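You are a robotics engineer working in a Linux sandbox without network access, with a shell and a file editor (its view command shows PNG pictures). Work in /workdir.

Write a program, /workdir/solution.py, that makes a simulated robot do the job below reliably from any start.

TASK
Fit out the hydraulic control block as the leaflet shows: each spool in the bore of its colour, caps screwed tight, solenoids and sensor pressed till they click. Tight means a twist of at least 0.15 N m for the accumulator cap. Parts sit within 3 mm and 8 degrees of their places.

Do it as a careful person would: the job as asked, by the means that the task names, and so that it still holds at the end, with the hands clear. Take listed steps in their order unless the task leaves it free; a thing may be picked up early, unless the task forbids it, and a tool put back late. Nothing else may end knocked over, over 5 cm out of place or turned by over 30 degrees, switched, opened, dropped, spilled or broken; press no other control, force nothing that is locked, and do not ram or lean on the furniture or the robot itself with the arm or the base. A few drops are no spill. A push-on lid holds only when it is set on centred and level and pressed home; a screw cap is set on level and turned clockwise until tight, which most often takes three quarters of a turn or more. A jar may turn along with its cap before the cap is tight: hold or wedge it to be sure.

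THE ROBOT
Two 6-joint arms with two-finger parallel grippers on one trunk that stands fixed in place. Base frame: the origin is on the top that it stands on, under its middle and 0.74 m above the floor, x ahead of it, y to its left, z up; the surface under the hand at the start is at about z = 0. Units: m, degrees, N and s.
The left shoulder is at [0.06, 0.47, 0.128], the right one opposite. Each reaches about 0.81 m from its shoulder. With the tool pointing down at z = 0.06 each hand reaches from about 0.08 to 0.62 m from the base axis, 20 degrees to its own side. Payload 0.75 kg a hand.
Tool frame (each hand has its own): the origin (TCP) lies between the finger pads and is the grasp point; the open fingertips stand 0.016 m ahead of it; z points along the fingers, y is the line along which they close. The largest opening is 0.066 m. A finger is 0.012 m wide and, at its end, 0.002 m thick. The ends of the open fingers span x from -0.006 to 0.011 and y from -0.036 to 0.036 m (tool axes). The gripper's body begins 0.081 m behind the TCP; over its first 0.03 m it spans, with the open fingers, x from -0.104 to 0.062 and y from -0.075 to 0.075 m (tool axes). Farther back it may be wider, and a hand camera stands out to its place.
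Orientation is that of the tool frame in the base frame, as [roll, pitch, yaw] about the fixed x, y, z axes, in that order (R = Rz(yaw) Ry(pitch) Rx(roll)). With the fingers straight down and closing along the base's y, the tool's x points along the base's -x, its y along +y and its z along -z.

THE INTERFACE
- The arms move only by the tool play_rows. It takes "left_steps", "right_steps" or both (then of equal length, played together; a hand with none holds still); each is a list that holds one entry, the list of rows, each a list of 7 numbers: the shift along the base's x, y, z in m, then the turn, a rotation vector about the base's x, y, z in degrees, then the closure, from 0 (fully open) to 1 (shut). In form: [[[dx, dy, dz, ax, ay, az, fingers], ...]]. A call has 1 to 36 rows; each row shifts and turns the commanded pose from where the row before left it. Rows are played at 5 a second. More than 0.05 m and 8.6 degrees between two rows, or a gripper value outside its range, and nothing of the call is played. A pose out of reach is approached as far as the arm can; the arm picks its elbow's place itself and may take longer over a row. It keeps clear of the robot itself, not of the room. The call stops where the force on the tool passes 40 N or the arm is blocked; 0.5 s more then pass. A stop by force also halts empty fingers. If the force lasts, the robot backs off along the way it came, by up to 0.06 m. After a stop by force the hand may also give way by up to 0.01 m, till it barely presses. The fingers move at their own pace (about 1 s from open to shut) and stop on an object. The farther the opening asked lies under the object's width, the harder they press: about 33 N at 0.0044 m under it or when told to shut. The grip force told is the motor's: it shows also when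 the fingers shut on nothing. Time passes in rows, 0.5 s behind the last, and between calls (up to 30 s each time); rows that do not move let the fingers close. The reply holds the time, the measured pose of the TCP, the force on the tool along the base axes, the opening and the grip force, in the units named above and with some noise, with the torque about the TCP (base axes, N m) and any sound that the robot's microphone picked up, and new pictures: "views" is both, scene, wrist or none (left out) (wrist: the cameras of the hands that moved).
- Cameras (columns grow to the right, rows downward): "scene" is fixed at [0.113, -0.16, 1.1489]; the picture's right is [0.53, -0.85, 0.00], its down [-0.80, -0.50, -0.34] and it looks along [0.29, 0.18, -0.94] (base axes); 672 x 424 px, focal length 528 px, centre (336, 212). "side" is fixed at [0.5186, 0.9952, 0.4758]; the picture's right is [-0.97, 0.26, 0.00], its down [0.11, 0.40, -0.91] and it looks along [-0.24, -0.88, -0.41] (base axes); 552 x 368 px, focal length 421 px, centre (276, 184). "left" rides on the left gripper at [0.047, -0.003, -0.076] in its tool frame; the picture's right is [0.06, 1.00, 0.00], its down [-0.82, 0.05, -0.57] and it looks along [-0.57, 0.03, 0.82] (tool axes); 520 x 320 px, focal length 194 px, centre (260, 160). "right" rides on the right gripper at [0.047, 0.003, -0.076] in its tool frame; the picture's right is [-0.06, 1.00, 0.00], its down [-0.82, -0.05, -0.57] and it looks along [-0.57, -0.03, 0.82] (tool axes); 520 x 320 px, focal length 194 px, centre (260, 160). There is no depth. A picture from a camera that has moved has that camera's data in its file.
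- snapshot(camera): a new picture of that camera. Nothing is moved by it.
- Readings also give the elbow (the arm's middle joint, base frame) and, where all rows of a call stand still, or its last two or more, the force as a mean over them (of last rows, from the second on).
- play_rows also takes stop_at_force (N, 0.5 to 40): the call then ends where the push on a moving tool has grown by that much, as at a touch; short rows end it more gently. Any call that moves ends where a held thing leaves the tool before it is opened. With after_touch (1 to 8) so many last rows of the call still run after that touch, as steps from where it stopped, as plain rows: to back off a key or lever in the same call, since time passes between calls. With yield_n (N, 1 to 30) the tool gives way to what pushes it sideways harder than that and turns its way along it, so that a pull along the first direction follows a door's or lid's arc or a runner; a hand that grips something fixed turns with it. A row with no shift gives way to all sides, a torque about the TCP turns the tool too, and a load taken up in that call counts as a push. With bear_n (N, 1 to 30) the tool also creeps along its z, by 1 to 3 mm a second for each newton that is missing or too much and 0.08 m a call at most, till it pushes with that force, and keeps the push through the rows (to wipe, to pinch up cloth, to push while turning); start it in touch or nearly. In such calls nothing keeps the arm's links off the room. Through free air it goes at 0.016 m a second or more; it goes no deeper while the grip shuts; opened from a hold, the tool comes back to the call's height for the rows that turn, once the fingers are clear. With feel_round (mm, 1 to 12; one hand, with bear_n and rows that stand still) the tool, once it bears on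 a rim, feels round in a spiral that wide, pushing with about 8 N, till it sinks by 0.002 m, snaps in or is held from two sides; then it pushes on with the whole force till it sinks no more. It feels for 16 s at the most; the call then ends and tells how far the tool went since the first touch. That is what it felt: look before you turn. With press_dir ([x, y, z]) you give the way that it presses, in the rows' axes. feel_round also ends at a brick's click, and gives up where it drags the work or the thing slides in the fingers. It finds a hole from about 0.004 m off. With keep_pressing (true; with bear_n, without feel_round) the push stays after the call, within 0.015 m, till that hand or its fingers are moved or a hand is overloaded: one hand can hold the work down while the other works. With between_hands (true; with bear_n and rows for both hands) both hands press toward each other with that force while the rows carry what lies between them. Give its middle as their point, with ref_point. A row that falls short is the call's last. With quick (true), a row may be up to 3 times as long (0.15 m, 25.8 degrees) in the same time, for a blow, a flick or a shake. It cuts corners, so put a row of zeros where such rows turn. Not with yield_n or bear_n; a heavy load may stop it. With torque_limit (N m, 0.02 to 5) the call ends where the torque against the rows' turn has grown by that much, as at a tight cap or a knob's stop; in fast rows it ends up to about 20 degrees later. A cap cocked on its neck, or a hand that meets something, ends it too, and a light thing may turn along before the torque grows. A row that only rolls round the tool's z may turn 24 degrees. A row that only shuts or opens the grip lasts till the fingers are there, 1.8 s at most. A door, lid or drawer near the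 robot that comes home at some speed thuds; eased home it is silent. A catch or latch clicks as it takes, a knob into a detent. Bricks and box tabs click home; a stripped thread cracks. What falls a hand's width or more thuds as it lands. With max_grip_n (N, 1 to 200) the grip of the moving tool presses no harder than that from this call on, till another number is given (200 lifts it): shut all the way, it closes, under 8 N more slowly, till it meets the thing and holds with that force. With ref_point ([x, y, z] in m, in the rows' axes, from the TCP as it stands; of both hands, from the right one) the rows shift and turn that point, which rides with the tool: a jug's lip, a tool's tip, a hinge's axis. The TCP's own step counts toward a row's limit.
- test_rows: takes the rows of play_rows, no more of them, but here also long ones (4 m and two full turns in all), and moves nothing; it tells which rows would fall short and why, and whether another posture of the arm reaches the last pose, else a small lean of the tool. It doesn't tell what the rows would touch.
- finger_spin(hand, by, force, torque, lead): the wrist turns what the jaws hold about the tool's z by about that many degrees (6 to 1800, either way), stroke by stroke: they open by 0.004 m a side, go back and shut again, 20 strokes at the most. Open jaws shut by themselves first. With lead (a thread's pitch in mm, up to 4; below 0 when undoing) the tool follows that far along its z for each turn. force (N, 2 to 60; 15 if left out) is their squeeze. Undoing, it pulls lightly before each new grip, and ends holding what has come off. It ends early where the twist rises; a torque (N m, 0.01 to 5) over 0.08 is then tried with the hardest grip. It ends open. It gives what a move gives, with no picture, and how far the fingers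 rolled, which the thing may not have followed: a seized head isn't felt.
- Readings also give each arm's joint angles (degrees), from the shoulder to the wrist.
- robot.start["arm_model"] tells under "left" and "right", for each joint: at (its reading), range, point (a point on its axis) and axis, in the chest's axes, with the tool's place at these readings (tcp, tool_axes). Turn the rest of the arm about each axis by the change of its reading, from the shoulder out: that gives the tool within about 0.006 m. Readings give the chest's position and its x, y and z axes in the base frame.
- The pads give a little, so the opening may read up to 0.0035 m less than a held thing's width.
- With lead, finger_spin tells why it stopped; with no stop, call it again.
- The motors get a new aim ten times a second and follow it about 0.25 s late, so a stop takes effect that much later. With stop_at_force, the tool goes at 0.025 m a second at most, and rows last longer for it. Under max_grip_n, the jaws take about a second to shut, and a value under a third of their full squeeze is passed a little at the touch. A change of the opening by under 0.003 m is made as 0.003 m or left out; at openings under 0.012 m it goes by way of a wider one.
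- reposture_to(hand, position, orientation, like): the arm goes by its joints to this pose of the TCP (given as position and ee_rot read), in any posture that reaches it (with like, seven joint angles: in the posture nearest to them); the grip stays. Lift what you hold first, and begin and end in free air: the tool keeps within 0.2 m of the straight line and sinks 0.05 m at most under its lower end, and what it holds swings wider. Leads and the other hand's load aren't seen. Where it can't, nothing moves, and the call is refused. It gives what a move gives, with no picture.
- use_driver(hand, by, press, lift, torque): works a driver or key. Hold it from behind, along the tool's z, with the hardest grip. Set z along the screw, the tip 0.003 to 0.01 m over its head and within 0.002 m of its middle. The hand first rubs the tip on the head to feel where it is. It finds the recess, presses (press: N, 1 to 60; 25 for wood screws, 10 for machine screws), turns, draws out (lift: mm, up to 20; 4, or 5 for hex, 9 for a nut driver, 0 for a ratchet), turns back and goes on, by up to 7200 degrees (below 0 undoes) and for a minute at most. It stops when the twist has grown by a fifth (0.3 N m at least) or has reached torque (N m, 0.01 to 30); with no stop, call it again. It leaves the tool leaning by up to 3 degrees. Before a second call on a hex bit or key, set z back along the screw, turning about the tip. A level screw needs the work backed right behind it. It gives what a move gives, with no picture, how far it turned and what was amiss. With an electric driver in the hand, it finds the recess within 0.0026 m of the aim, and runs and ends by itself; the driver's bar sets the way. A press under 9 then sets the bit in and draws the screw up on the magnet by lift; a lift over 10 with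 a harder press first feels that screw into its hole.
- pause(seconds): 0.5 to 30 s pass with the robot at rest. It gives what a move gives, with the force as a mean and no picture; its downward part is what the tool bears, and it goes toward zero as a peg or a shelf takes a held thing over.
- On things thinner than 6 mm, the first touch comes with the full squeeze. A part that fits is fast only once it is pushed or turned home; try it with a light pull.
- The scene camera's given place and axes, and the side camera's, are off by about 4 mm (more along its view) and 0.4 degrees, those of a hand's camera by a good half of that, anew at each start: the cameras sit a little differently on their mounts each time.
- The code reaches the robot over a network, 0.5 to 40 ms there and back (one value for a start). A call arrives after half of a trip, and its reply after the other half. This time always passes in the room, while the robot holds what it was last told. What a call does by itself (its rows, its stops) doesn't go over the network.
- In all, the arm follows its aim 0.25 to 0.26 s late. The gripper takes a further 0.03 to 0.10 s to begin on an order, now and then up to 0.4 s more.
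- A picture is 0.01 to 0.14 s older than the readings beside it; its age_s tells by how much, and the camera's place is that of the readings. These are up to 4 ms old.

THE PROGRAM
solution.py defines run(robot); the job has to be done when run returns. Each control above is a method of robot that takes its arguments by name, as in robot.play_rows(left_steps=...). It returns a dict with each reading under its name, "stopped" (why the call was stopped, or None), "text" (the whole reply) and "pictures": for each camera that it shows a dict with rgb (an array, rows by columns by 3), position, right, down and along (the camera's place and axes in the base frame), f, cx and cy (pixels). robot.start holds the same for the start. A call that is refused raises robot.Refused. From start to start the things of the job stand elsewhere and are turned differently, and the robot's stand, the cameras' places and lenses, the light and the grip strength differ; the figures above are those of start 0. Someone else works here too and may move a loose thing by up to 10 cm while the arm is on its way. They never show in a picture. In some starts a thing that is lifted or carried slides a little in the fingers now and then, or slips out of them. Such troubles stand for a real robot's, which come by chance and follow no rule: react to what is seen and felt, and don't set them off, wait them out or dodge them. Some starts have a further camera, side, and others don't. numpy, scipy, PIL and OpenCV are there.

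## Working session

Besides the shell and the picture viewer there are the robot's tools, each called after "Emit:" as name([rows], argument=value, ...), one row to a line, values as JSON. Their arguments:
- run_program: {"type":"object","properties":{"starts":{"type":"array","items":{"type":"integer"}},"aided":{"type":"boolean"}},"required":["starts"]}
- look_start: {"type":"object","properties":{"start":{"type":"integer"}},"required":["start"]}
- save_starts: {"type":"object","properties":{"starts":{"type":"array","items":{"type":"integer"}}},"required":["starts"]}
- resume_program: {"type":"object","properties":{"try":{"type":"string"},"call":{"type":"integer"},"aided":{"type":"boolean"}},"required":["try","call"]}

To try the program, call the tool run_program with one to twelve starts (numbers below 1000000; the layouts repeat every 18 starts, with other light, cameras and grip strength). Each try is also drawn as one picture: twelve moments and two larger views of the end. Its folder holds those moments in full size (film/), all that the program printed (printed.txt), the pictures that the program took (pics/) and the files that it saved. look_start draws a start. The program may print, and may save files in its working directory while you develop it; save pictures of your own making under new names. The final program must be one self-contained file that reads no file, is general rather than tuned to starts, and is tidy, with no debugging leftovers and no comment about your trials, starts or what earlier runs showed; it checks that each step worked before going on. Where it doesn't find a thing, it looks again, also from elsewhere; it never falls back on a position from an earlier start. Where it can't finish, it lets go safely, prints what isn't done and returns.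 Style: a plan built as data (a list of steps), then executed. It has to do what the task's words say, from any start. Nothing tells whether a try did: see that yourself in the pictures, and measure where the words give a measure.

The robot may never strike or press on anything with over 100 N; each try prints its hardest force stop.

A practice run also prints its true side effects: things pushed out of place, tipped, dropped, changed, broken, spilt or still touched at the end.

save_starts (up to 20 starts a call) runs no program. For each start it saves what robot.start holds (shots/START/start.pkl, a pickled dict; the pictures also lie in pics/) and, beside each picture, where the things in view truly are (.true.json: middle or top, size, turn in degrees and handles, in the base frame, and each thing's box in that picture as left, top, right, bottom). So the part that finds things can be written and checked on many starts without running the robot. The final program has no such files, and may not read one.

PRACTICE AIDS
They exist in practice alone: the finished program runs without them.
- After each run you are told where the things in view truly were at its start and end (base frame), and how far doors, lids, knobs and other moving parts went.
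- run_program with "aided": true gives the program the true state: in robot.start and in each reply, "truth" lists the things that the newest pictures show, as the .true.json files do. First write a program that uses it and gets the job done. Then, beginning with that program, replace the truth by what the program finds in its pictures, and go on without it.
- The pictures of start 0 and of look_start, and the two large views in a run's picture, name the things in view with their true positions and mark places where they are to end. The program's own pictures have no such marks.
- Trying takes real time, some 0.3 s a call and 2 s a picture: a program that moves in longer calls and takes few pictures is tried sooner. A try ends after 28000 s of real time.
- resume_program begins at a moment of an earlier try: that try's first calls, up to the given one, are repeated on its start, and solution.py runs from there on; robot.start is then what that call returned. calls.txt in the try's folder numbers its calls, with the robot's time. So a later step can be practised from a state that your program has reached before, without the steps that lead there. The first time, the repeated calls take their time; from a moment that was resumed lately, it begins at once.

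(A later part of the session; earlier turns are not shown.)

```bash
cd /workdir; for d in runs/026_start*; do echo "== $d snaps: $(grep -c -i snap $d/out.txt)"; grep -E "rolled to|twist" $d/out.txt | cut -c1-160 | tail -n 12; done | head -190; ls runs/026_start36
```

```text
== runs/026_start36 snaps: 5
 344     rolled to 132 [0.76 0.01 0.5 ] 0.0288 0.006797709635275321
 350     rolled to 132 [ 0.76  0.02 -0.81] 0.0285 0.04857457164358385
 356     rolled to 132 [ 0.96 -0.08 -1.01] 0.0288 0.0547679128957767
 362     rolled to 132 [ 0.76  0.   -0.49] 0.0288 0.0801479767320187
 368     rolled to -115 [0.95 0.41 0.39] 0.0285 0.22406057745547328
 375     twist [0.29 0.3 ]
 402     rolled to 132 [0.5  0.78 1.04] 0.0285 0.026082684734035074
 408     rolled to 132 [0.7  0.07 0.95] 0.0285 0.0676287631260438
 414     rolled to 132 [ 0.91 -0.65  0.15] 0.0285 0.08845219509772874
 420     rolled to 132 [ 0.59  0.14 -2.76] 0.0288 0.0277371906110917
 426     rolled to -115 [-0.21 -0.08 -0.9 ] 0.0285 0.28646555220300884
 433     twist [0.26 0.28]
== runs/026_start37 snaps: 5
 295     rolled to 132 [ 0.26  0.23 -1.02] 0.0287 0.054557533241244
 301     rolled to 132 [ 1.66 -0.   -0.47] 0.0287 0.06862414386753941
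 307     rolled to 132 [-0.14 -0.08 -1.42] 0.0287 0.04085409385408739
 313     rolled to 132 [-0.64 -0.07 -2.44] 0.0287 0.09081939988956185
 319     rolled to -115 [ 0.86 -0.18  0.1 ] 0.0284 0.2683668101267493
 326     twist [0.3 0.3]
 353     rolled to 132 [ 0.51 -0.18 -1.78] 0.0287 0.033620594195859166
 359     rolled to 133 [ 0.82 -0.89 -1.93] 0.0287 0.06329723779119738
 365     rolled to 132 [ 0.73 -1.39 -2.29] 0.0287 0.0548267254543746
 371     rolled to 132 [ 0.52 -0.09 -2.2 ] 0.0287 0.07225806882158124
 377     rolled to -114 [ 1.51 -0.39 -0.93] 0.0287 0.2709902855065006
 384     twist [0.3 0.3]
== runs/026_start41 snaps: 5
 246     rolled to 132 [ 1.08 -0.17 -0.34] 0.0286 0.08612310066073836
 252     rolled to 132 [ 0.5   0.15 -0.56] 0.0286 0.025880602157088733
 258     rolled to 132 [-0.41  0.26 -0.97] 0.0288 0.03215560961833542
 264     rolled to 132 [-0.31 -0.04 -0.98] 0.0286 0.07280975750789156
 270     rolled to -116 [ 0.6  -0.05 -0.46] 0.0286 0.24247959788419882
 277     twist [0.27 0.3 ]
 305     rolled to 132 [ 0.77  0.3  -0.42] 0.0288 0.04125684535938489
 311     rolled to 132 [0.47 0.31 0.37] 0.0286 0.05521348557878214
 317     rolled to 132 [ 0.66 -0.29 -0.71] 0.0286 0.06299633828169633
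 323     rolled to 132 [ 0.67 -0.19  0.98] 0.0286 0.08665565657913454
 329     rolled to -117 [1.56 0.19 0.37] 0.0285 0.264798249375864
 336     twist [0.24 0.3 ]
== runs/026_start43 snaps: 5
 246     rolled to 132 [ 0.47 -0.03 -0.36] 0.0287 0.028346525966597477
 252     rolled to 132 [ 1.26 -0.13  0.54] 0.0288 0.003815710491977581
 258     rolled to 132 [ 0.87  0.05 -0.76] 0.029 0.002790981596260741
 264     rolled to 132 [ 0.35  0.03 -0.32] 0.0288 0.1310030222834441
 270     rolled to -116 [ 0.38 -0.81 -0.45] 0.0287 0.28132378423834725
 277     twist [0.31 0.27]
 307     rolled to 132 [ 0.85 -0.44  0.05] 0.0288 0.020802212583798756
 313     rolled to 132 [-0.57  0.25 -0.52] 0.0289 0.05263846300570823
 319     rolled to 132 [-1.38  0.84 -1.69] 0.0287 0.03888234580362492
 325     rolled to 132 [-0.19  0.23 -0.89] 0.0287 0.0690144186577239
 331     rolled to -55 [ 0.22  0.33 -0.81] 0.0289 0.28130835962548706
 338     twist [0.24 0.3 ]
== runs/026_start44 snaps: 5
 300     rolled to 132 [ 0.72 -0.79 -0.18] 0.0288 0.04925357318396845
 306     rolled to 132 [ 0.72 -1.35 -1.56] 0.0288 0.025082790344713266
 312     rolled to 132 [ 0.23 -0.66 -0.51] 0.0284 0.017752902005975547
 318     rolled to 132 [ 0.02  0.71 -0.63] 0.0284 0.04440038746617645
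 324     rolled to -47 [0.03 0.11 1.7 ] 0.0288 0.250108371284239
 331     twist [0.28 0.33]
 360     rolled to 132 [ 0.18 -1.14 -0.79] 0.0288 0.06930391678455258
 366     rolled to 132 [ 0.19 -0.26 -1.07] 0.0288 0.06295319302848065
 372     rolled to 132 [-0.02  0.22 -0.98] 0.0288 0.10138813836004916
 378     rolled to 132 [ 0.02  1.03 -1.02] 0.0288 0.04665763241999509
 384     rolled to -60 [ 0.22 -0.25  0.48] 0.0288 0.18576760339763335
 391     twist [0.28 0.29]
== runs/026_start45 snaps: 5
 285     rolled to 132 [ 1.28 -0.19 -0.51] 0.0287 0.05404126448864979
 291     rolled to 132 [ 1.27 -0.18  0.97] 0.0287 0.03322430418210579
 297     rolled to 132 [-0.52  0.68  0.01] 0.0287 0.022528491490423495
 303     rolled to 132 [0.97 0.11 0.48] 0.0287 0.05379577263164875
 309     rolled to -114 [0.48 0.2  0.9 ] 0.029 0.25467683783019346
 318     twist [0.12 0.17 0.23 0.3 ]
 360     rolled to 132 [ 0.59 -1.28 -0.63] 0.0287 0.056955359344822966
 366     rolled to 132 [ 0.78 -0.78 -1.75] 0.0287 0.08961803949090492
 372     rolled to 132 [ 0.8  -1.68 -0.64] 0.0287 0.07824848589789071
 378     rolled to 132 [ 0.66 -0.68 -0.55] 0.0287 0.07640847945924802
 384     rolled to -120 [-0.46  0.02 -0.5 ] 0.0287 0.20145562210070278
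 391     twist [0.31 0.21]
== runs/026_start46 snaps: 5
 250     rolled to 132 [0.79 0.11 0.12] 0.0289 0.04340197785732001
 256     rolled to 132 [ 1.2   0.07 -0.39] 0.0289 0.03333244912881537
 262     rolled to 132 [ 0.9   0.28 -0.18] 0.0289 0.06585294891059235
 268     rolled to 132 [ 0.71  0.27 -0.77] 0.0285 0.08044453104131835
 274     rolled to -117 [ 0.21 -0.33  0.55] 0.0289 0.23180677766822766
 284     twist [0.2  0.17 0.2  0.3  0.22]
 316     rolled to 132 [ 1.44  0.01 -0.13] 0.0289 0.014791001568642955
 322     rolled to 132 [ 1.44  0.03 -0.33] 0.0285 0.016406491596821185
 328     rolled to 132 [ 0.53  0.51 -0.82] 0.0285 0.07539274270571282
 334     rolled to 132 [-0.81  0.93  0.75] 0.0289 0.1533193700804674
 340     rolled to -118 [0.8  1.32 1.24] 0.0285 0.2539148493459759
 347     twist [0.24 0.27]
== runs/026_start47 snaps: 5
 275     rolled to 132 [-0.08 -0.1  -0.71] 0.0286 0.014870960236017822
 281     rolled to 132 [-0.38 -0.2  -0.8 ] 0.0286 0.038947222054622435
 287     rolled to 132 [-0.19  0.11 -0.31] 0.0289 0.07666836039346604
 293     rolled to 132 [ 0.21  0.3  -2.01] 0.0286 0.024737040037264405
 299     rolled to -56 [ 0.52  0.11 -0.01] 0.0286 0.31421593640029044
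 310     twist [0.19 0.18 0.17 0.3  0.2  0.32]
 337     rolled to 132 [ 0.32  0.14 -1.04] 0.0286 0.046060859275219926
 343     rolled to 132 [ 0.54 -0.06 -1.93] 0.0286 0.06936431990836797
 349     rolled to 132 [ 0.14  0.94 -1.3 ] 0.0289 0.029629565189325777
 355     rolled to 132 [ 0.34  0.94 -1.9 ] 0.0286 0.06101579110342834
 361     rolled to -117 [ 1.11  0.34 -0.03] 0.0286 0.277323467681086
 368     twist [0.29 0.34]
== runs/026_start49 snaps: 5
 290     rolled to 132 [ 0.88  0.04 -0.12] 0.0286 0.030335661212647847
 296     rolled to 132 [ 1.68  0.34 -1.02] 0.0286 0.027502760725855297
 302     rolled to 132 [ 1.18  0.14 -0.13] 0.0288 0.0033409390470823244
 308     rolled to 132 [ 1.47  0.24 -0.23] 0.0288 0.058540148680541776
 314     rolled to -59 [0.68 0.04 0.28] 0.0286 0.3117405143751553
 322     twist [0.09 0.25 0.28]
 352     rolled to 132 [1.13 0.15 0.36] 0.0288 0.03819666734267741
 358     rolled to 132 [ 0.14 -0.05 -0.81] 0.0286 0.0214966399093637
 364     rolled to 132 [ 0.45 -0.15  2.17] 0.0286 0.051236246181694124
 370     rolled to 132 [ 1.13 -0.15  0.38] 0.0288 0.15032992963596295
 376     rolled to -116 [0.74 0.55 1.49] 0.0286 0.2121431489965248
 383     twist [0.25 0.27]
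== runs/026_start50 snaps: 5
 289     rolled to 132 [ 1.07 -0.1  -0.27] 0.0287 0.048150545311594364
 295     rolled to 132 [ 1.67 -0.39 -0.28] 0.0287 0.0517220484683631
 301     rolled to 132 [-0.24  0.38 -0.24] 0.0287 0.056946049336841456
 307     rolled to 132 [ 0.96 -0.01 -2.56] 0.0287 0.10457817458472983
 313     rolled to -60 [ 0.66 -0.01  0.24] 0.0287 0.2691039623294894
 320     twist [0.23 0.25]
 379     rolled to 132 [ 0.49 -0.56 -1.13] 0.0284 0.051515404866077766
 385     rolled to 132 [-0.01  1.44 -1.14] 0.0287 0.04691179196143613
 391     rolled to 132 [ 0.1   0.85 -1.42] 0.0287 0.02400481551406179
 397     rolled to 132 [ 0.69 -1.15 -1.02] 0.0287 0.14167790989687265
 403     rolled to -112 [ 0.59  0.24 -1.33] 0.0287 0.3509912268666966
 410     twist [0.31 0.35]
== runs/026_start51 snaps: 5
 249     rolled to 132 [ 1.26 -0.12  1.26] 0.0288 0.06730756628775467
 255     rolled to 132 [ 0.45  0.07 -0.62] 0.0286 0.02148462921976516
 261     rolled to 132 [ 0.43  0.06 -2.1 ] 0.0286 0.10307423222847781
 267     rolled to 132 [ 1.05  0.07 -3.13] 0.0288 0.015560480331507313
 273     rolled to -56 [ 1.04 -0.01  0.35] 0.0286 0.2573837029558574
 280     twist [0.23 0.21]
 312     rolled to 132 [ 0.35  0.54 -0.14] 0.0286 0.09729453231309747
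 318     rolled to 132 [ 0.78  0.31 -0.46] 0.0286 0.02541519472217975
 324     rolled to 132 [ 0.86  0.56 -0.43] 0.0288 0.06817868692821574
 330     rolled to 132 [ 0.85  0.3  -0.2 ] 0.0286 0.06171782549839044
 336     rolled to -113 [0.37 0.41 0.54] 0.0286 0.2559025044578006
 343     twist [0.27 0.29]
== runs/026_start52 snaps: 5
 288     rolled to 132 [ 0.87 -0.26 -0.66] 0.0289 0.02810512920482453
 294     rolled to 132 [ 0.79 -1.47 -2.12] 0.0289 0.03985419304804525
 300     rolled to 132 [ 0.17  0.43 -0.68] 0.0289 0.016151015562752585
 306     rolled to 132 [ 0.58 -0.78 -3.25] 0.0289 0.05535925157734928
 312     rolled to -98 [ 1.28 -0.85  0.52] 0.0289 0.3011989201306236
 319     twist [0.3  0.22]
 346     rolled to 132 [ 0.89  0.08 -0.44] 0.0289 0.08490541277148281
 352     rolled to 132 [ 0.69 -0.32 -0.13] 0.0289 0.023719892304688663
 358     rolled to 132 [ 0.59 -1.92 -0.81] 0.0289 0.11619132276700225
 364     rolled to 132 [ 0.49 -0.63 -1.13] 0.0289 0.11524865618830547
 370     rolled to -121 [ 0.39 -0.13 -0.24] 0.0289 0.1851621402836138
 379     twist [0.16 0.08 0.26 0.27]
calls.txt
film
film.png
log.pkl
out.txt
pics
printed.txt
solution.py
states.pkl
```

```bash
cd /workdir; cat src/k_job.py
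```

```text
# ---------------------------------------------------------------- the job

ACCUMULATORS = ("left accumulator", "right accumulator")
# The leaflet's steps: what is done, with which part, at which bore.
PLAN = (
    *(("put in", "accumulator spring", bore) for bore in ACCUMULATORS),
    *(("put in", "piston", bore) for bore in ACCUMULATORS),
    *((action, "cap", bore) for bore in ACCUMULATORS for action in ("put in", "screw tight")),
    *(("put in", "valve spring", bore) for bore in COLOURS),
    *(("put in", f"{bore} spool", bore) for bore in COLOURS),
    *((action, "solenoid", bore) for bore in COLOURS for action in ("put in", "press home")),
    *((action, "strainer", "strainer") for action in ("put in", "push down")),
    *((action, "sensor", "sensor") for action in ("put in", "press home")))
CHAMFER = 1.5 * MM
# How far round a place a close and a wide look reach.
CLOSE, WIDE = 0.035, 0.13
# Where a bore is felt for, along the fingers and across them. The load is measured anew for each return to the middle.
SEARCH = np.array([(0, 0), (0, 0), (-1.5, 0), (1.5, 0), (0, 1.5), (0, -1.5),
                   (0, 0), (-2, 1.2), (2, -1.2), (-2, -1.2), (2, 1.2), (-4, 0), (4, 0)]) * MM
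# The twist that a tight cap has to bear: the 0.15 N m asked for, the wrist's own friction and a reserve.
TIGHT = 0.21
# The most twist that a cap shows while it runs free.
RUNNING = 0.14
STROKE = 265 * DEG
MOST_MISHAPS = 8


class Job:
    """Carries out the steps of a plan.

    For the step in hand, `tried` holds the stances that a part was taken in, `released` whether it was let go in its
    bore, and `lost` where it was last known to be if it has gone astray."""

    def __init__(self, robot, plan):
        self.cell, self.steps = Cell(robot, self.sought), list(plan)
        self.tried, self.lost, self.released = [], None, False
        self.actions = {"put in": self.put_in, "screw tight": self.screw_tight, "press home": self.press_home,
                        "push down": self.push_down}

    def needed(self, kind):
        return sum(step[:2] == ("put in", kind.name) for step in self.steps)

    def sought(self):
        return [kind for kind in KINDS.values() if self.needed(kind)]

    def candidates(self, kind):
        """The likeliest loose parts of a kind, no more than the plan still needs."""
        parts = [part for part in self.cell.loose if part.kind == kind and self.cell.believes(part)]
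        return sorted(parts, key=self.cell.loose.get, reverse=True)[:self.needed(kind)]

    def planner(self, kind, bore, least=ROOM):
        return Planner(self.cell.arms, kind, self.cell.mouth(bore), self.cell.solids, self.tried, least)

    def choose(self, kind, bore):
        """The way to go on with a part of this kind, or with one in its way, that has just been seen from close by."""
        seen, searches = [], 0
        for _ in range(12):
            planner, parts = self.planner(kind, bore), self.candidates(kind)
            unseen = [part for part in parts if part not in seen]
            move = (planner.plan([part for part in parts if ground_under(part.centre)])
                    or planner.plan([part for part in parts if part in seen]) or planner.plan(unseen))
            if move is None and unseen:
                seen += self.find_again(self.cell.nearest_arm(unseen[0].centre), unseen[0])
                continue
            move = move or self.clearing(parts, bore) or self.planner(kind, bore, BRUSHING).plan(parts)
            P('  plan', move and (move.take.arm.hand, move.part.kind.name, (move.part.centre * 1e3).round(), lean_of(move.take.held), round(move.cost, 1), move.rest and move.rest.centre))  # dev
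            if move is None:
                searches += 1
                if searches > 2:
                    break
                self.search(kind, searches * 10 * DEG)
                seen = []
            elif move.part in seen:
                return move
            else:
                seen += self.find_again(move.take.arm, move.part)
        raise Trouble(f"no {kind.name} was found that a hand can take")

    def clearing(self, parts, bore):
        """The move that takes away the nearest thing that can be moved from beside one of these parts, or None."""
        others = [other for kind in KINDS.values() for other in self.candidates(kind)]
        pairs = [(np.linalg.norm(part.centre - other.centre), other) for part in parts for other in others if other is not part]
        for distance, other in sorted(pairs, key=lambda pair: pair[0]):
            planner = self.planner(other.kind, bore)
            move = distance < 0.07 and planner.by_rest(other, planner.options(other))
            if move:
                return move
        return None

    def search(self, kind, swing):
        """Surveys the bench anew, and then looks closely at the things that can't be what they seem."""
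        cell = self.cell
        cell.survey(swing)
        if not self.candidates(kind):
            self.search_top(kind)
        known = [part for other in KINDS.values() for part in self.candidates(other)]
        for part in sorted(set(cell.loose) - set(known), key=cell.loose.get, reverse=True)[:8]:
            if not self.candidates(kind):
                cell.inspect(cell.nearest_arm(part.centre), part.centre, CLOSE, 2, kind)

    def search_top(self, kind):
        middle = on_block(self.cell.block, UP * BLOCK_TOP)
        self.cell.inspect(self.cell.nearest_arm(middle), middle, 0.11, 4, kind)

    def look_for(self, lost):
        """Searches the block, the bench round the place where a part was lost and then all the bench, till it shows."""
        cell, kind, spot = self.cell, lost.kind, lost.centre * [1, 1, 0]
        searches = (lambda: block_solids(cell.block)[0].distance(spot) < 0.06 and self.search_top(kind),
                    lambda: cell.inspect(cell.nearest_arm(spot), spot + UP * 0.01, WIDE, 5, kind), lambda: cell.survey(0))
        for search in searches:
            if len(self.candidates(kind)) < self.needed(kind):
                search()

    def find_again(self, arm, part):
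        """The parts that show where one was. If none of its kind does, all round there is searched."""
        cell = self.cell
        seen = cell.inspect(arm, part.centre, CLOSE, 2, part.kind)
        cell.loose.pop(part, None)
        if any(other.kind == part.kind and cell.believes(other) for other in seen):
            return seen
        return [other for other in cell.inspect(arm, part.centre, WIDE, 5, part.kind) if part.meets(other)]

    def pick(self, part, take):
        """Takes a loose part. Tells whether it was where it had been seen and is now in the hand."""
        cell, arm = self.cell, take.arm
        self.tried.append(take)
        arm.grip(take.gap)
        cell.travel(arm, take.posture(APPROACH))
        view = cell.labelled(arm.look(), ground_under(part.centre))
        if not still_there(part, view):
            P('  NOT THERE')  # dev
            return False
        exact = polish(part, cell.close_ups + [view], cell.ledges)
        goal = take.position + (exact.centre - part.centre) * [1, 1, 0.5], take.axes
        arm.glide(take.over(APPROACH), goal)
        P('  grip: polish', (exact.centre - part.centre) * 1e3, 'miss', (arm.pose[0] - goal[0]) * 1e3)  # dev
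        miss = (arm.pose[0] - goal[0]) * UP
        if 1.5 * MM < abs(miss[2]) < 6 * MM:
            arm.glide(arm.pose, (goal[0] - miss * 0.6, goal[1]))
            P('   miss', (arm.pose[0] - goal[0]) * 1e3)  # dev
        held = exact.seen_from(*arm.pose)
        if arm.pose[0][2] - goal[0][2] < 3 * MM:
            arm.grip(0)
        if arm.holds(take.held):
            del cell.loose[part]
            axis = take.held.axis if take.held.endwise else held.axis * np.sign(held.axis @ take.held.axis) * [1, 0, 1]
            arm.load = Part(part.kind, held.centre * [1, 0, 1], unit(axis))
        else:
            P('  NO HOLD', arm.gap)  # dev
            arm.grip(take.gap)
        arm.glide(goal, take.over(APPROACH))
        return arm.load is not None

    def seen_load(self, arm):
        """The load as the hand camera shows it."""
        if not arm.holds(arm.load):
            raise Trouble(f"the {arm.load.kind.name} has left the hand")
        if arm.load.endwise:
            return arm.load
        seen = measure_held(arm.load, arm.look(), arm.calibration.camera(np.zeros(3), np.eye(3)))
        P('  held', arm.load.centre * 1e3, lean_of(arm.load), '->', seen.centre * 1e3, lean_of(seen), truth_in_hand(arm, seen))  # dev
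        return seen

    def line_up(self, arm, find_stance, doubted=False):
        """Carries the load over the place that `find_stance` has for it. Returns the stance there, or None.

        A load that may have slid in the fingers is first measured over the plain bench, where its edges show best."""
        if doubted:
            P('  doubted')  # dev
            self.cell.park(arm)
            arm.load = self.seen_load(arm)
        stance = find_stance(arm.load)
        if stance is not None:
            self.cell.travel(arm, stance.posture(APPROACH))
            slide = np.linalg.norm(self.seen_load(arm).rims() - arm.load.rims(), axis=1).max()
            if slide > 2.5 * MM and not doubted:
                return self.line_up(arm, find_stance, True)
        return stance

    def set_down(self, arm, rest=None):
        """Lays the load on the bench, at the given place if that can be done."""
        cell, kind = self.cell, arm.load.kind
        axes = [UP] * (not kind.lies) + [heading(a) for a in np.arange(0, 360, 30) * DEG]
        spots = resting_places(kind, cell.arms, cell.solids(), arm.pose[0] * [1, 1, 0])[:12]
        for rest in [rest] * (rest is not None) + [Part.resting(kind, *spot[:2], axis) for axis in axes for spot in spots]:
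            stance = self.line_up(arm, lambda held: best_stance(arm, held, rest, cell.solids()))
            if stance is not None:
                arm.glide(stance.over(APPROACH), stance.over(-MM))
                arm.grip(stance.gap)
                arm.load, cell.loose[rest] = None, 1.0
                arm.glide(stance.over(-MM), stance.over(APPROACH))
                return
        raise Trouble(f"there is no place to lay the {kind.name} down")

    def fetch(self, kind, bore):
        """Takes a part, by way of a resting place where it must. Returns the arm that has it."""
        for _ in range(8):
            move = self.choose(kind, bore)
            if self.pick(move.part, move.take):
                if move.rest is None:
                    return move.take.arm
                self.set_down(move.take.arm, move.rest)
        raise Trouble(f"no {kind.name} could be taken")

    def enter(self, stance, mouth, offset):
        """Lowers the foot of the load into a bore, aiming so far beside its middle. Tells whether it went in."""
        arm, foot, depth = stance.arm, stance.held.point(0), entry_depth(stance.held)
        q = arm.calibration.joints(stance.position + offset + UP * (depth - CHAMFER), stance.axes)
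        arm.follow([arm.swung(q, foot, mouth[2] + 12 * MM)[0]])
        arm.centre(foot, mouth + offset - UP * CHAMFER)
        for goal in (5 * MM, depth) if depth > 7.5 * MM else (depth,):
            for push in (0, 2 * MM, 4 * MM):
                arm.swing(foot, mouth[2] - goal - push)
                P('   down %.1f' % (goal * 1e3), (arm.place(foot) - mouth) * 1e3)  # dev
                if arm.place(foot)[2] < mouth[2] - goal + 1.8 * MM:
                    break
            else:
                return depth < 2 * CHAMFER
        return True

    def let_go(self, stance):
        """Opens the hand on an entered part. One that should sink is felt for, and stays held if it has stuck."""
        arm, kind = stance.arm, stance.held.kind
        arm.grip(stance.gap)
        if kind.seat is None:
            arm.grip(0)
            if arm.holds(stance.held):
                raise Trouble(f"the {kind.name} has stuck in the mouth of its bore")
            P('  after', arm.gap) if arm.gap > 0.001 else 0  # dev
            arm.grip(stance.gap)
        arm.load, self.released = None, True

    def put_in(self, kind, bore):
        """Takes a part and feels for its bore. A squat one gets few tries, as they turn it over in the fingers."""
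        cell, mouth = self.cell, self.cell.mouth(bore)
        arm = self.fetch(kind, bore)
        for number, (forth, aside) in enumerate(SEARCH if kind.length > 2 * kind.radius else SEARCH[:2]):
            doubted = number > 0 and not (forth or aside)
            stance = self.line_up(arm, lambda held: entry_stance(arm, held, mouth, cell.solids()), doubted)
            if stance is None:
                break
            across = unit(stance.axes[:, 1] * [1, 1, 0])
            cell.link.heard = ""
            P('  enter', forth * 1e3, aside * 1e3)  # dev
            if self.enter(stance, mouth, forth * np.cross(across, UP) + aside * across):
                self.let_go(stance)
            arm.glide(arm.pose, stance.over(APPROACH))
            if arm.load is None:
                cell.fit(kind, bore)
                clear = clear_round(mouth, cell.labelled(arm.look(), BLOCK_TOP))
                P('  truth', clear, truth_near(arm, mouth))  # dev
                if clear or self.in_bore(kind, bore):
                    return
                break
        raise Trouble(f"the {kind.name} didn't go into its bore")

    def in_bore(self, kind, bore, missed=False):
        """Looks from several sides for a part that should be in its bore, and tells whether it is.

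        One that lies astray counts as loose. One that doesn't show is lost if the fingers have missed it, too."""
        cell, mouth = self.cell, self.cell.mouth(bore)
        cell.fitted.pop(bore, None)
        found = cell.inspect(cell.nearest_arm(mouth), mouth + UP * 0.01, CLOSE, 2, kind)
        inside, self.released = not found and not missed, False
        for part in found if kind.seat else ():
            offset = part.point(0) - mouth
            if part.axis[2] > np.cos(9 * DEG) and np.hypot(*offset[:2]) < 2.5 * MM and offset[2] < -MM:
                del cell.loose[part]
                inside = True
        if inside:
            cell.fit(kind, bore)
        else:
            self.lost = Part.entered(kind, mouth, 0)
        return inside

    def reach_fitted(self, bore, holds):
        """The best stance that has the part in a bore in one of these ways."""
        cell, part = self.cell, self.cell.fitted[bore]
        stance = cheapest(best_stance(arm, held, part, cell.solids(part)) for arm in cell.arms for held in holds)
        if stance is None:
            raise Trouble(f"no hand gets at the {part.kind.name}")
        return stance

    def twists(self, arm):
        """The twists that a held cap shows while the wrist turns on in small steps, till it has twice borne enough."""
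        start, twists = arm.joints, []
        while len(twists) < 8 and np.sum(np.array(twists) > TIGHT) < 2:
            arm.follow([arm.rolled(start, (len(twists) + 1) * 3 * DEG - STROKE / 2)])
            twists.append(arm.twist)
        P('    twist', np.array(twists))  # dev
        return np.array(twists)

    def screw_tight(self, kind, bore):
        """Turns a cap in long strokes of the wrist till it resists, and then tries with a new grip whether it is tight."""
        stance = self.reach_fitted(bore, [Part(kind, (PAD[2] + kind.seat + 5 * MM - kind.length / 2) * UP, -UP)])
        arm, resists = stance.arm, False
        low, raised, high = (arm.rolled(stance.posture(height), -STROKE / 2) for height in (0, 6 * MM, APPROACH))
        arm.grip(stance.gap)
        self.cell.travel(arm, high)
        for _ in range(12):
            arm.glide(arm.pose, arm.calibration.tool(low))
            arm.grip(0)
            P('  stroke', (arm.pose[0] - stance.position) * 1e3, arm.gap)  # dev
            if not arm.holds(stance.held):
                raise Missing("the cap isn't where the fingers shut")
            if resists:
                twists = self.twists(arm)
                if np.sum(twists > TIGHT) >= 2:
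                    arm.grip(stance.gap)
                    arm.glide(arm.pose, (stance.over(APPROACH)[0], arm.pose[1]))
                    P('  truth', truth_near(arm, self.cell.mouth(bore)))  # dev
                    return
                resists = twists.max() > RUNNING
            else:
                stroke = arm.leading(ramp(arm.joints, arm.rolled(arm.joints, STROKE / 2), 7.9 * DEG))[:-2]
                resists = not arm.play(arm.rows(stroke), torque_limit=0.17) or arm.twist > TIGHT
                P('    rolled to %.0f' % (arm.joints[5] * arm.kinematics.signs[5] / DEG), (arm.pose[0] - stance.position) * 1e3, arm.gap, arm.twist)  # dev
            arm.grip(stance.gap)
            arm.follow(ramp(arm.joints, raised, 7.5 * DEG))
        raise Trouble("the cap doesn't get tight")

    def press(self, kind, bore, forces, done):
        """Presses on a part with the shut fingertips, harder and harder, till `done` says so of their height over its seat."""
        top = self.cell.fitted[bore].point(kind.length)
        stance = self.reach_fitted(bore, [in_hand(replace(kind, grip=kind.length), lean) for lean in LEANS[:7]])
        arm, tip = stance.arm, PAD - [np.clip(30 * stance.axes[2, 0], -4.5, 4.5) * MM, 0, 0]
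        self.cell.travel(arm, arm.swung(stance.posture(0), tip, top[2] + APPROACH)[0])
        arm.grip(0)
        arm.swing(tip, top[2] + 15 * MM)
        arm.centre(tip, top)
        touch = arm.swung(arm.joints, tip, top[2])[0]
        for force in forces:
            arm.press(touch, tip, force)
            height = arm.place(tip)[2] - top[2]
            P('  press', force, arm.hand, lean_of(stance.held), (arm.place(tip) - top) * 1e3, arm.read('ft_force'))  # dev
            if done(height) or height < -5 * MM:
                break
        arm.glide(arm.pose, stance.over(APPROACH))
        if not done(height) and height < -5 * MM:
            raise Missing(f"the {kind.name} isn't under the fingertips")
        if not done(height):
            raise Trouble(f"the {kind.name} didn't go home")

    def press_home(self, kind, bore):
        self.press(kind, bore, (10, 15, 20, 26, 33), lambda height: "snap" in self.cell.link.heard)

    def push_down(self, kind, bore):
        self.press(kind, bore, (8, 12, 16), lambda height: abs(height) < 2.5 * MM)

    def free_hands(self):
        """Lifts the hands clear and lays down what they hold."""
        for arm in sorted(self.cell.arms, key=lambda arm: arm.load is None):
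            if arm.load and not arm.holds(arm.load):
                self.lost, arm.load = arm.load.moved(*arm.pose), None
                P('  lost at', self.lost.centre * 1e3)  # dev
            if arm.load is None and arm.closure == 1:
                arm.grip(min(arm.gap + 10 * MM, OPENING))
            if arm.command is None or arm.pose[0][2] < 0.14:
                arm.back_off(UP * APPROACH)
            if arm.load:
                self.set_down(arm)

    def recover(self, trouble):
        """After a mishap: frees the hands, sees whether the step's part is in its bore, and looks for what is lost."""
        self.free_hands()
        action, name, bore = self.steps[0]
        if action == "put in":
            if self.released and self.in_bore(KINDS[name], bore):
                del self.steps[0]
        elif not self.in_bore(KINDS[name], bore, isinstance(trouble, Missing)):
            self.steps.insert(0, ("put in", name, bore))
        if self.lost:
            self.look_for(self.lost)
            self.lost = None

    def work(self):
        """Carries out the steps in their order, each until it has worked."""
        mishaps, fewest = 0, len(self.steps)
        while self.steps:
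            try:
                checkpoint(self)  # dev
                (action, name, bore), self.released = self.steps[0], False
                self.actions[action](KINDS[name], bore)
                del self.steps[0]
            except Trouble as trouble:
                P('TROUBLE', trouble)  # dev
                mishaps = self.overcome(trouble, mishaps)
            if len(self.steps) < fewest:
                mishaps, fewest, self.tried = 0, len(self.steps), []

    def overcome(self, trouble, mishaps):
        """Recovers from a trouble, and from any that the recovery meets. Returns the count of the step's mishaps."""
        while mishaps < MOST_MISHAPS:
            mishaps += 1
            try:
                self.recover(trouble)
                return mishaps
            except Trouble as further:
                P('TROUBLE in recovery', further)  # dev
                trouble = further
        raise trouble

    def finish(self):
        for arm in self.cell.arms:
            self.cell.park(arm)


def run(robot):
    job = Job(robot, PLAN)
    for stage in ((job.cell.prepare, job.work), (job.free_hands, job.finish)):
        try:
            for task in stage:
                task()
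        except Trouble as trouble:
            print(f"Stopped, because {trouble}.")
    for action, name, bore in job.steps:
        print(f"Not done: {action}, {name}, {bore} bore.")
```

View /workdir/runs/026_start36/film.png

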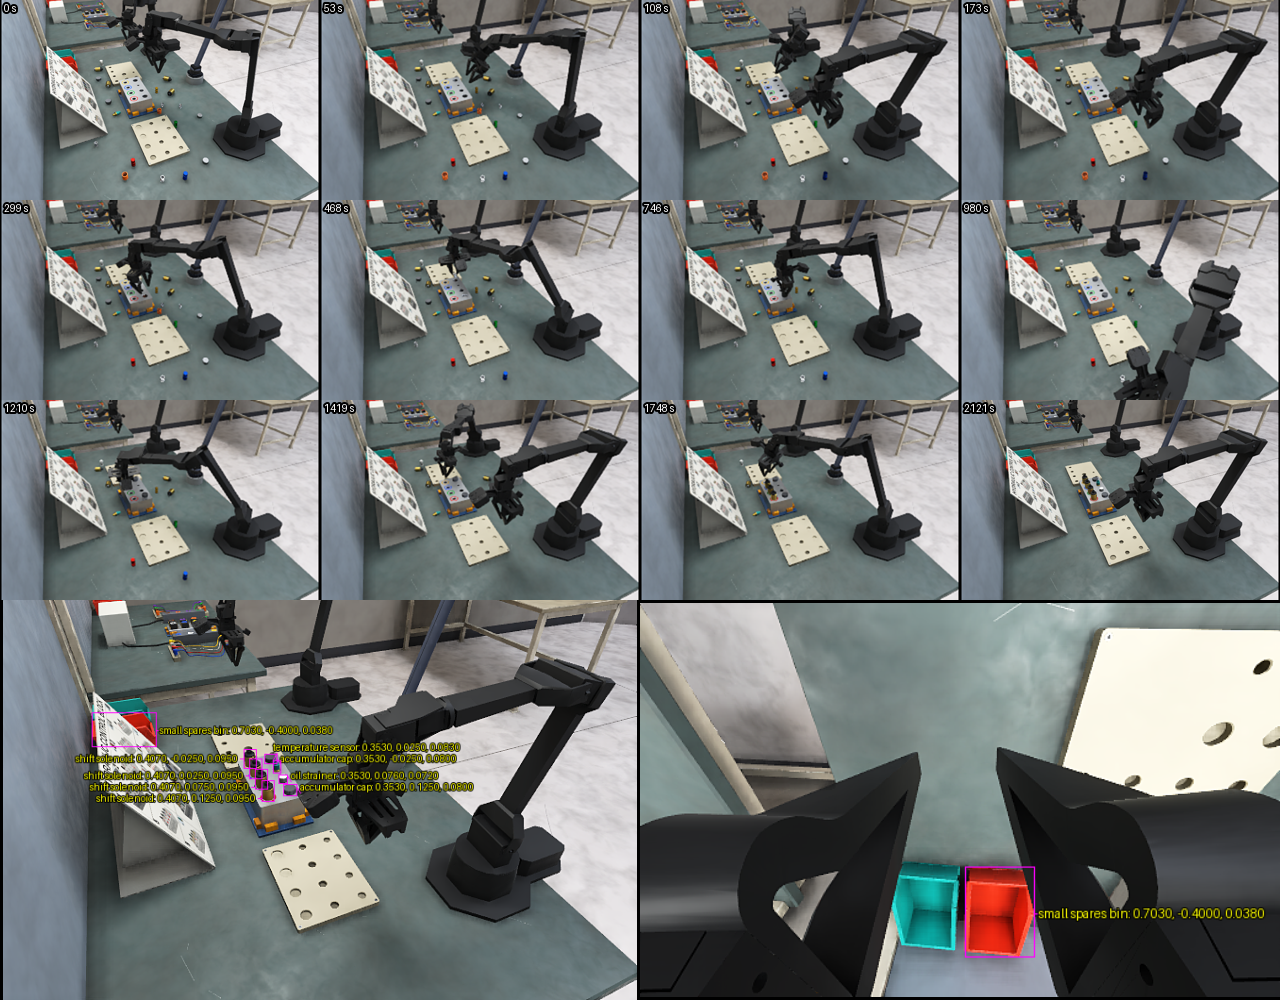

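```bash
cd /workdir; ls runs/026_start36/film; cat runs/026_start36/printed.txt | tail; cat start0/*.txt 2>/dev/null | head; ls start0 start0/pics
```

```text
00_0s.png
01_53s.png
02_108s.png
03_173s.png
04_299s.png
05_468s.png
06_746s.png
07_980s.png
08_1210s.png
09_1419s.png
10_1748s.png
11_2121s.png
DONE
start0:
pics

start0/pics:
000_left.json
000_left.png
000_right.json
000_right.png
000_scene.json
000_scene.png
000_side.json
000_side.png
```

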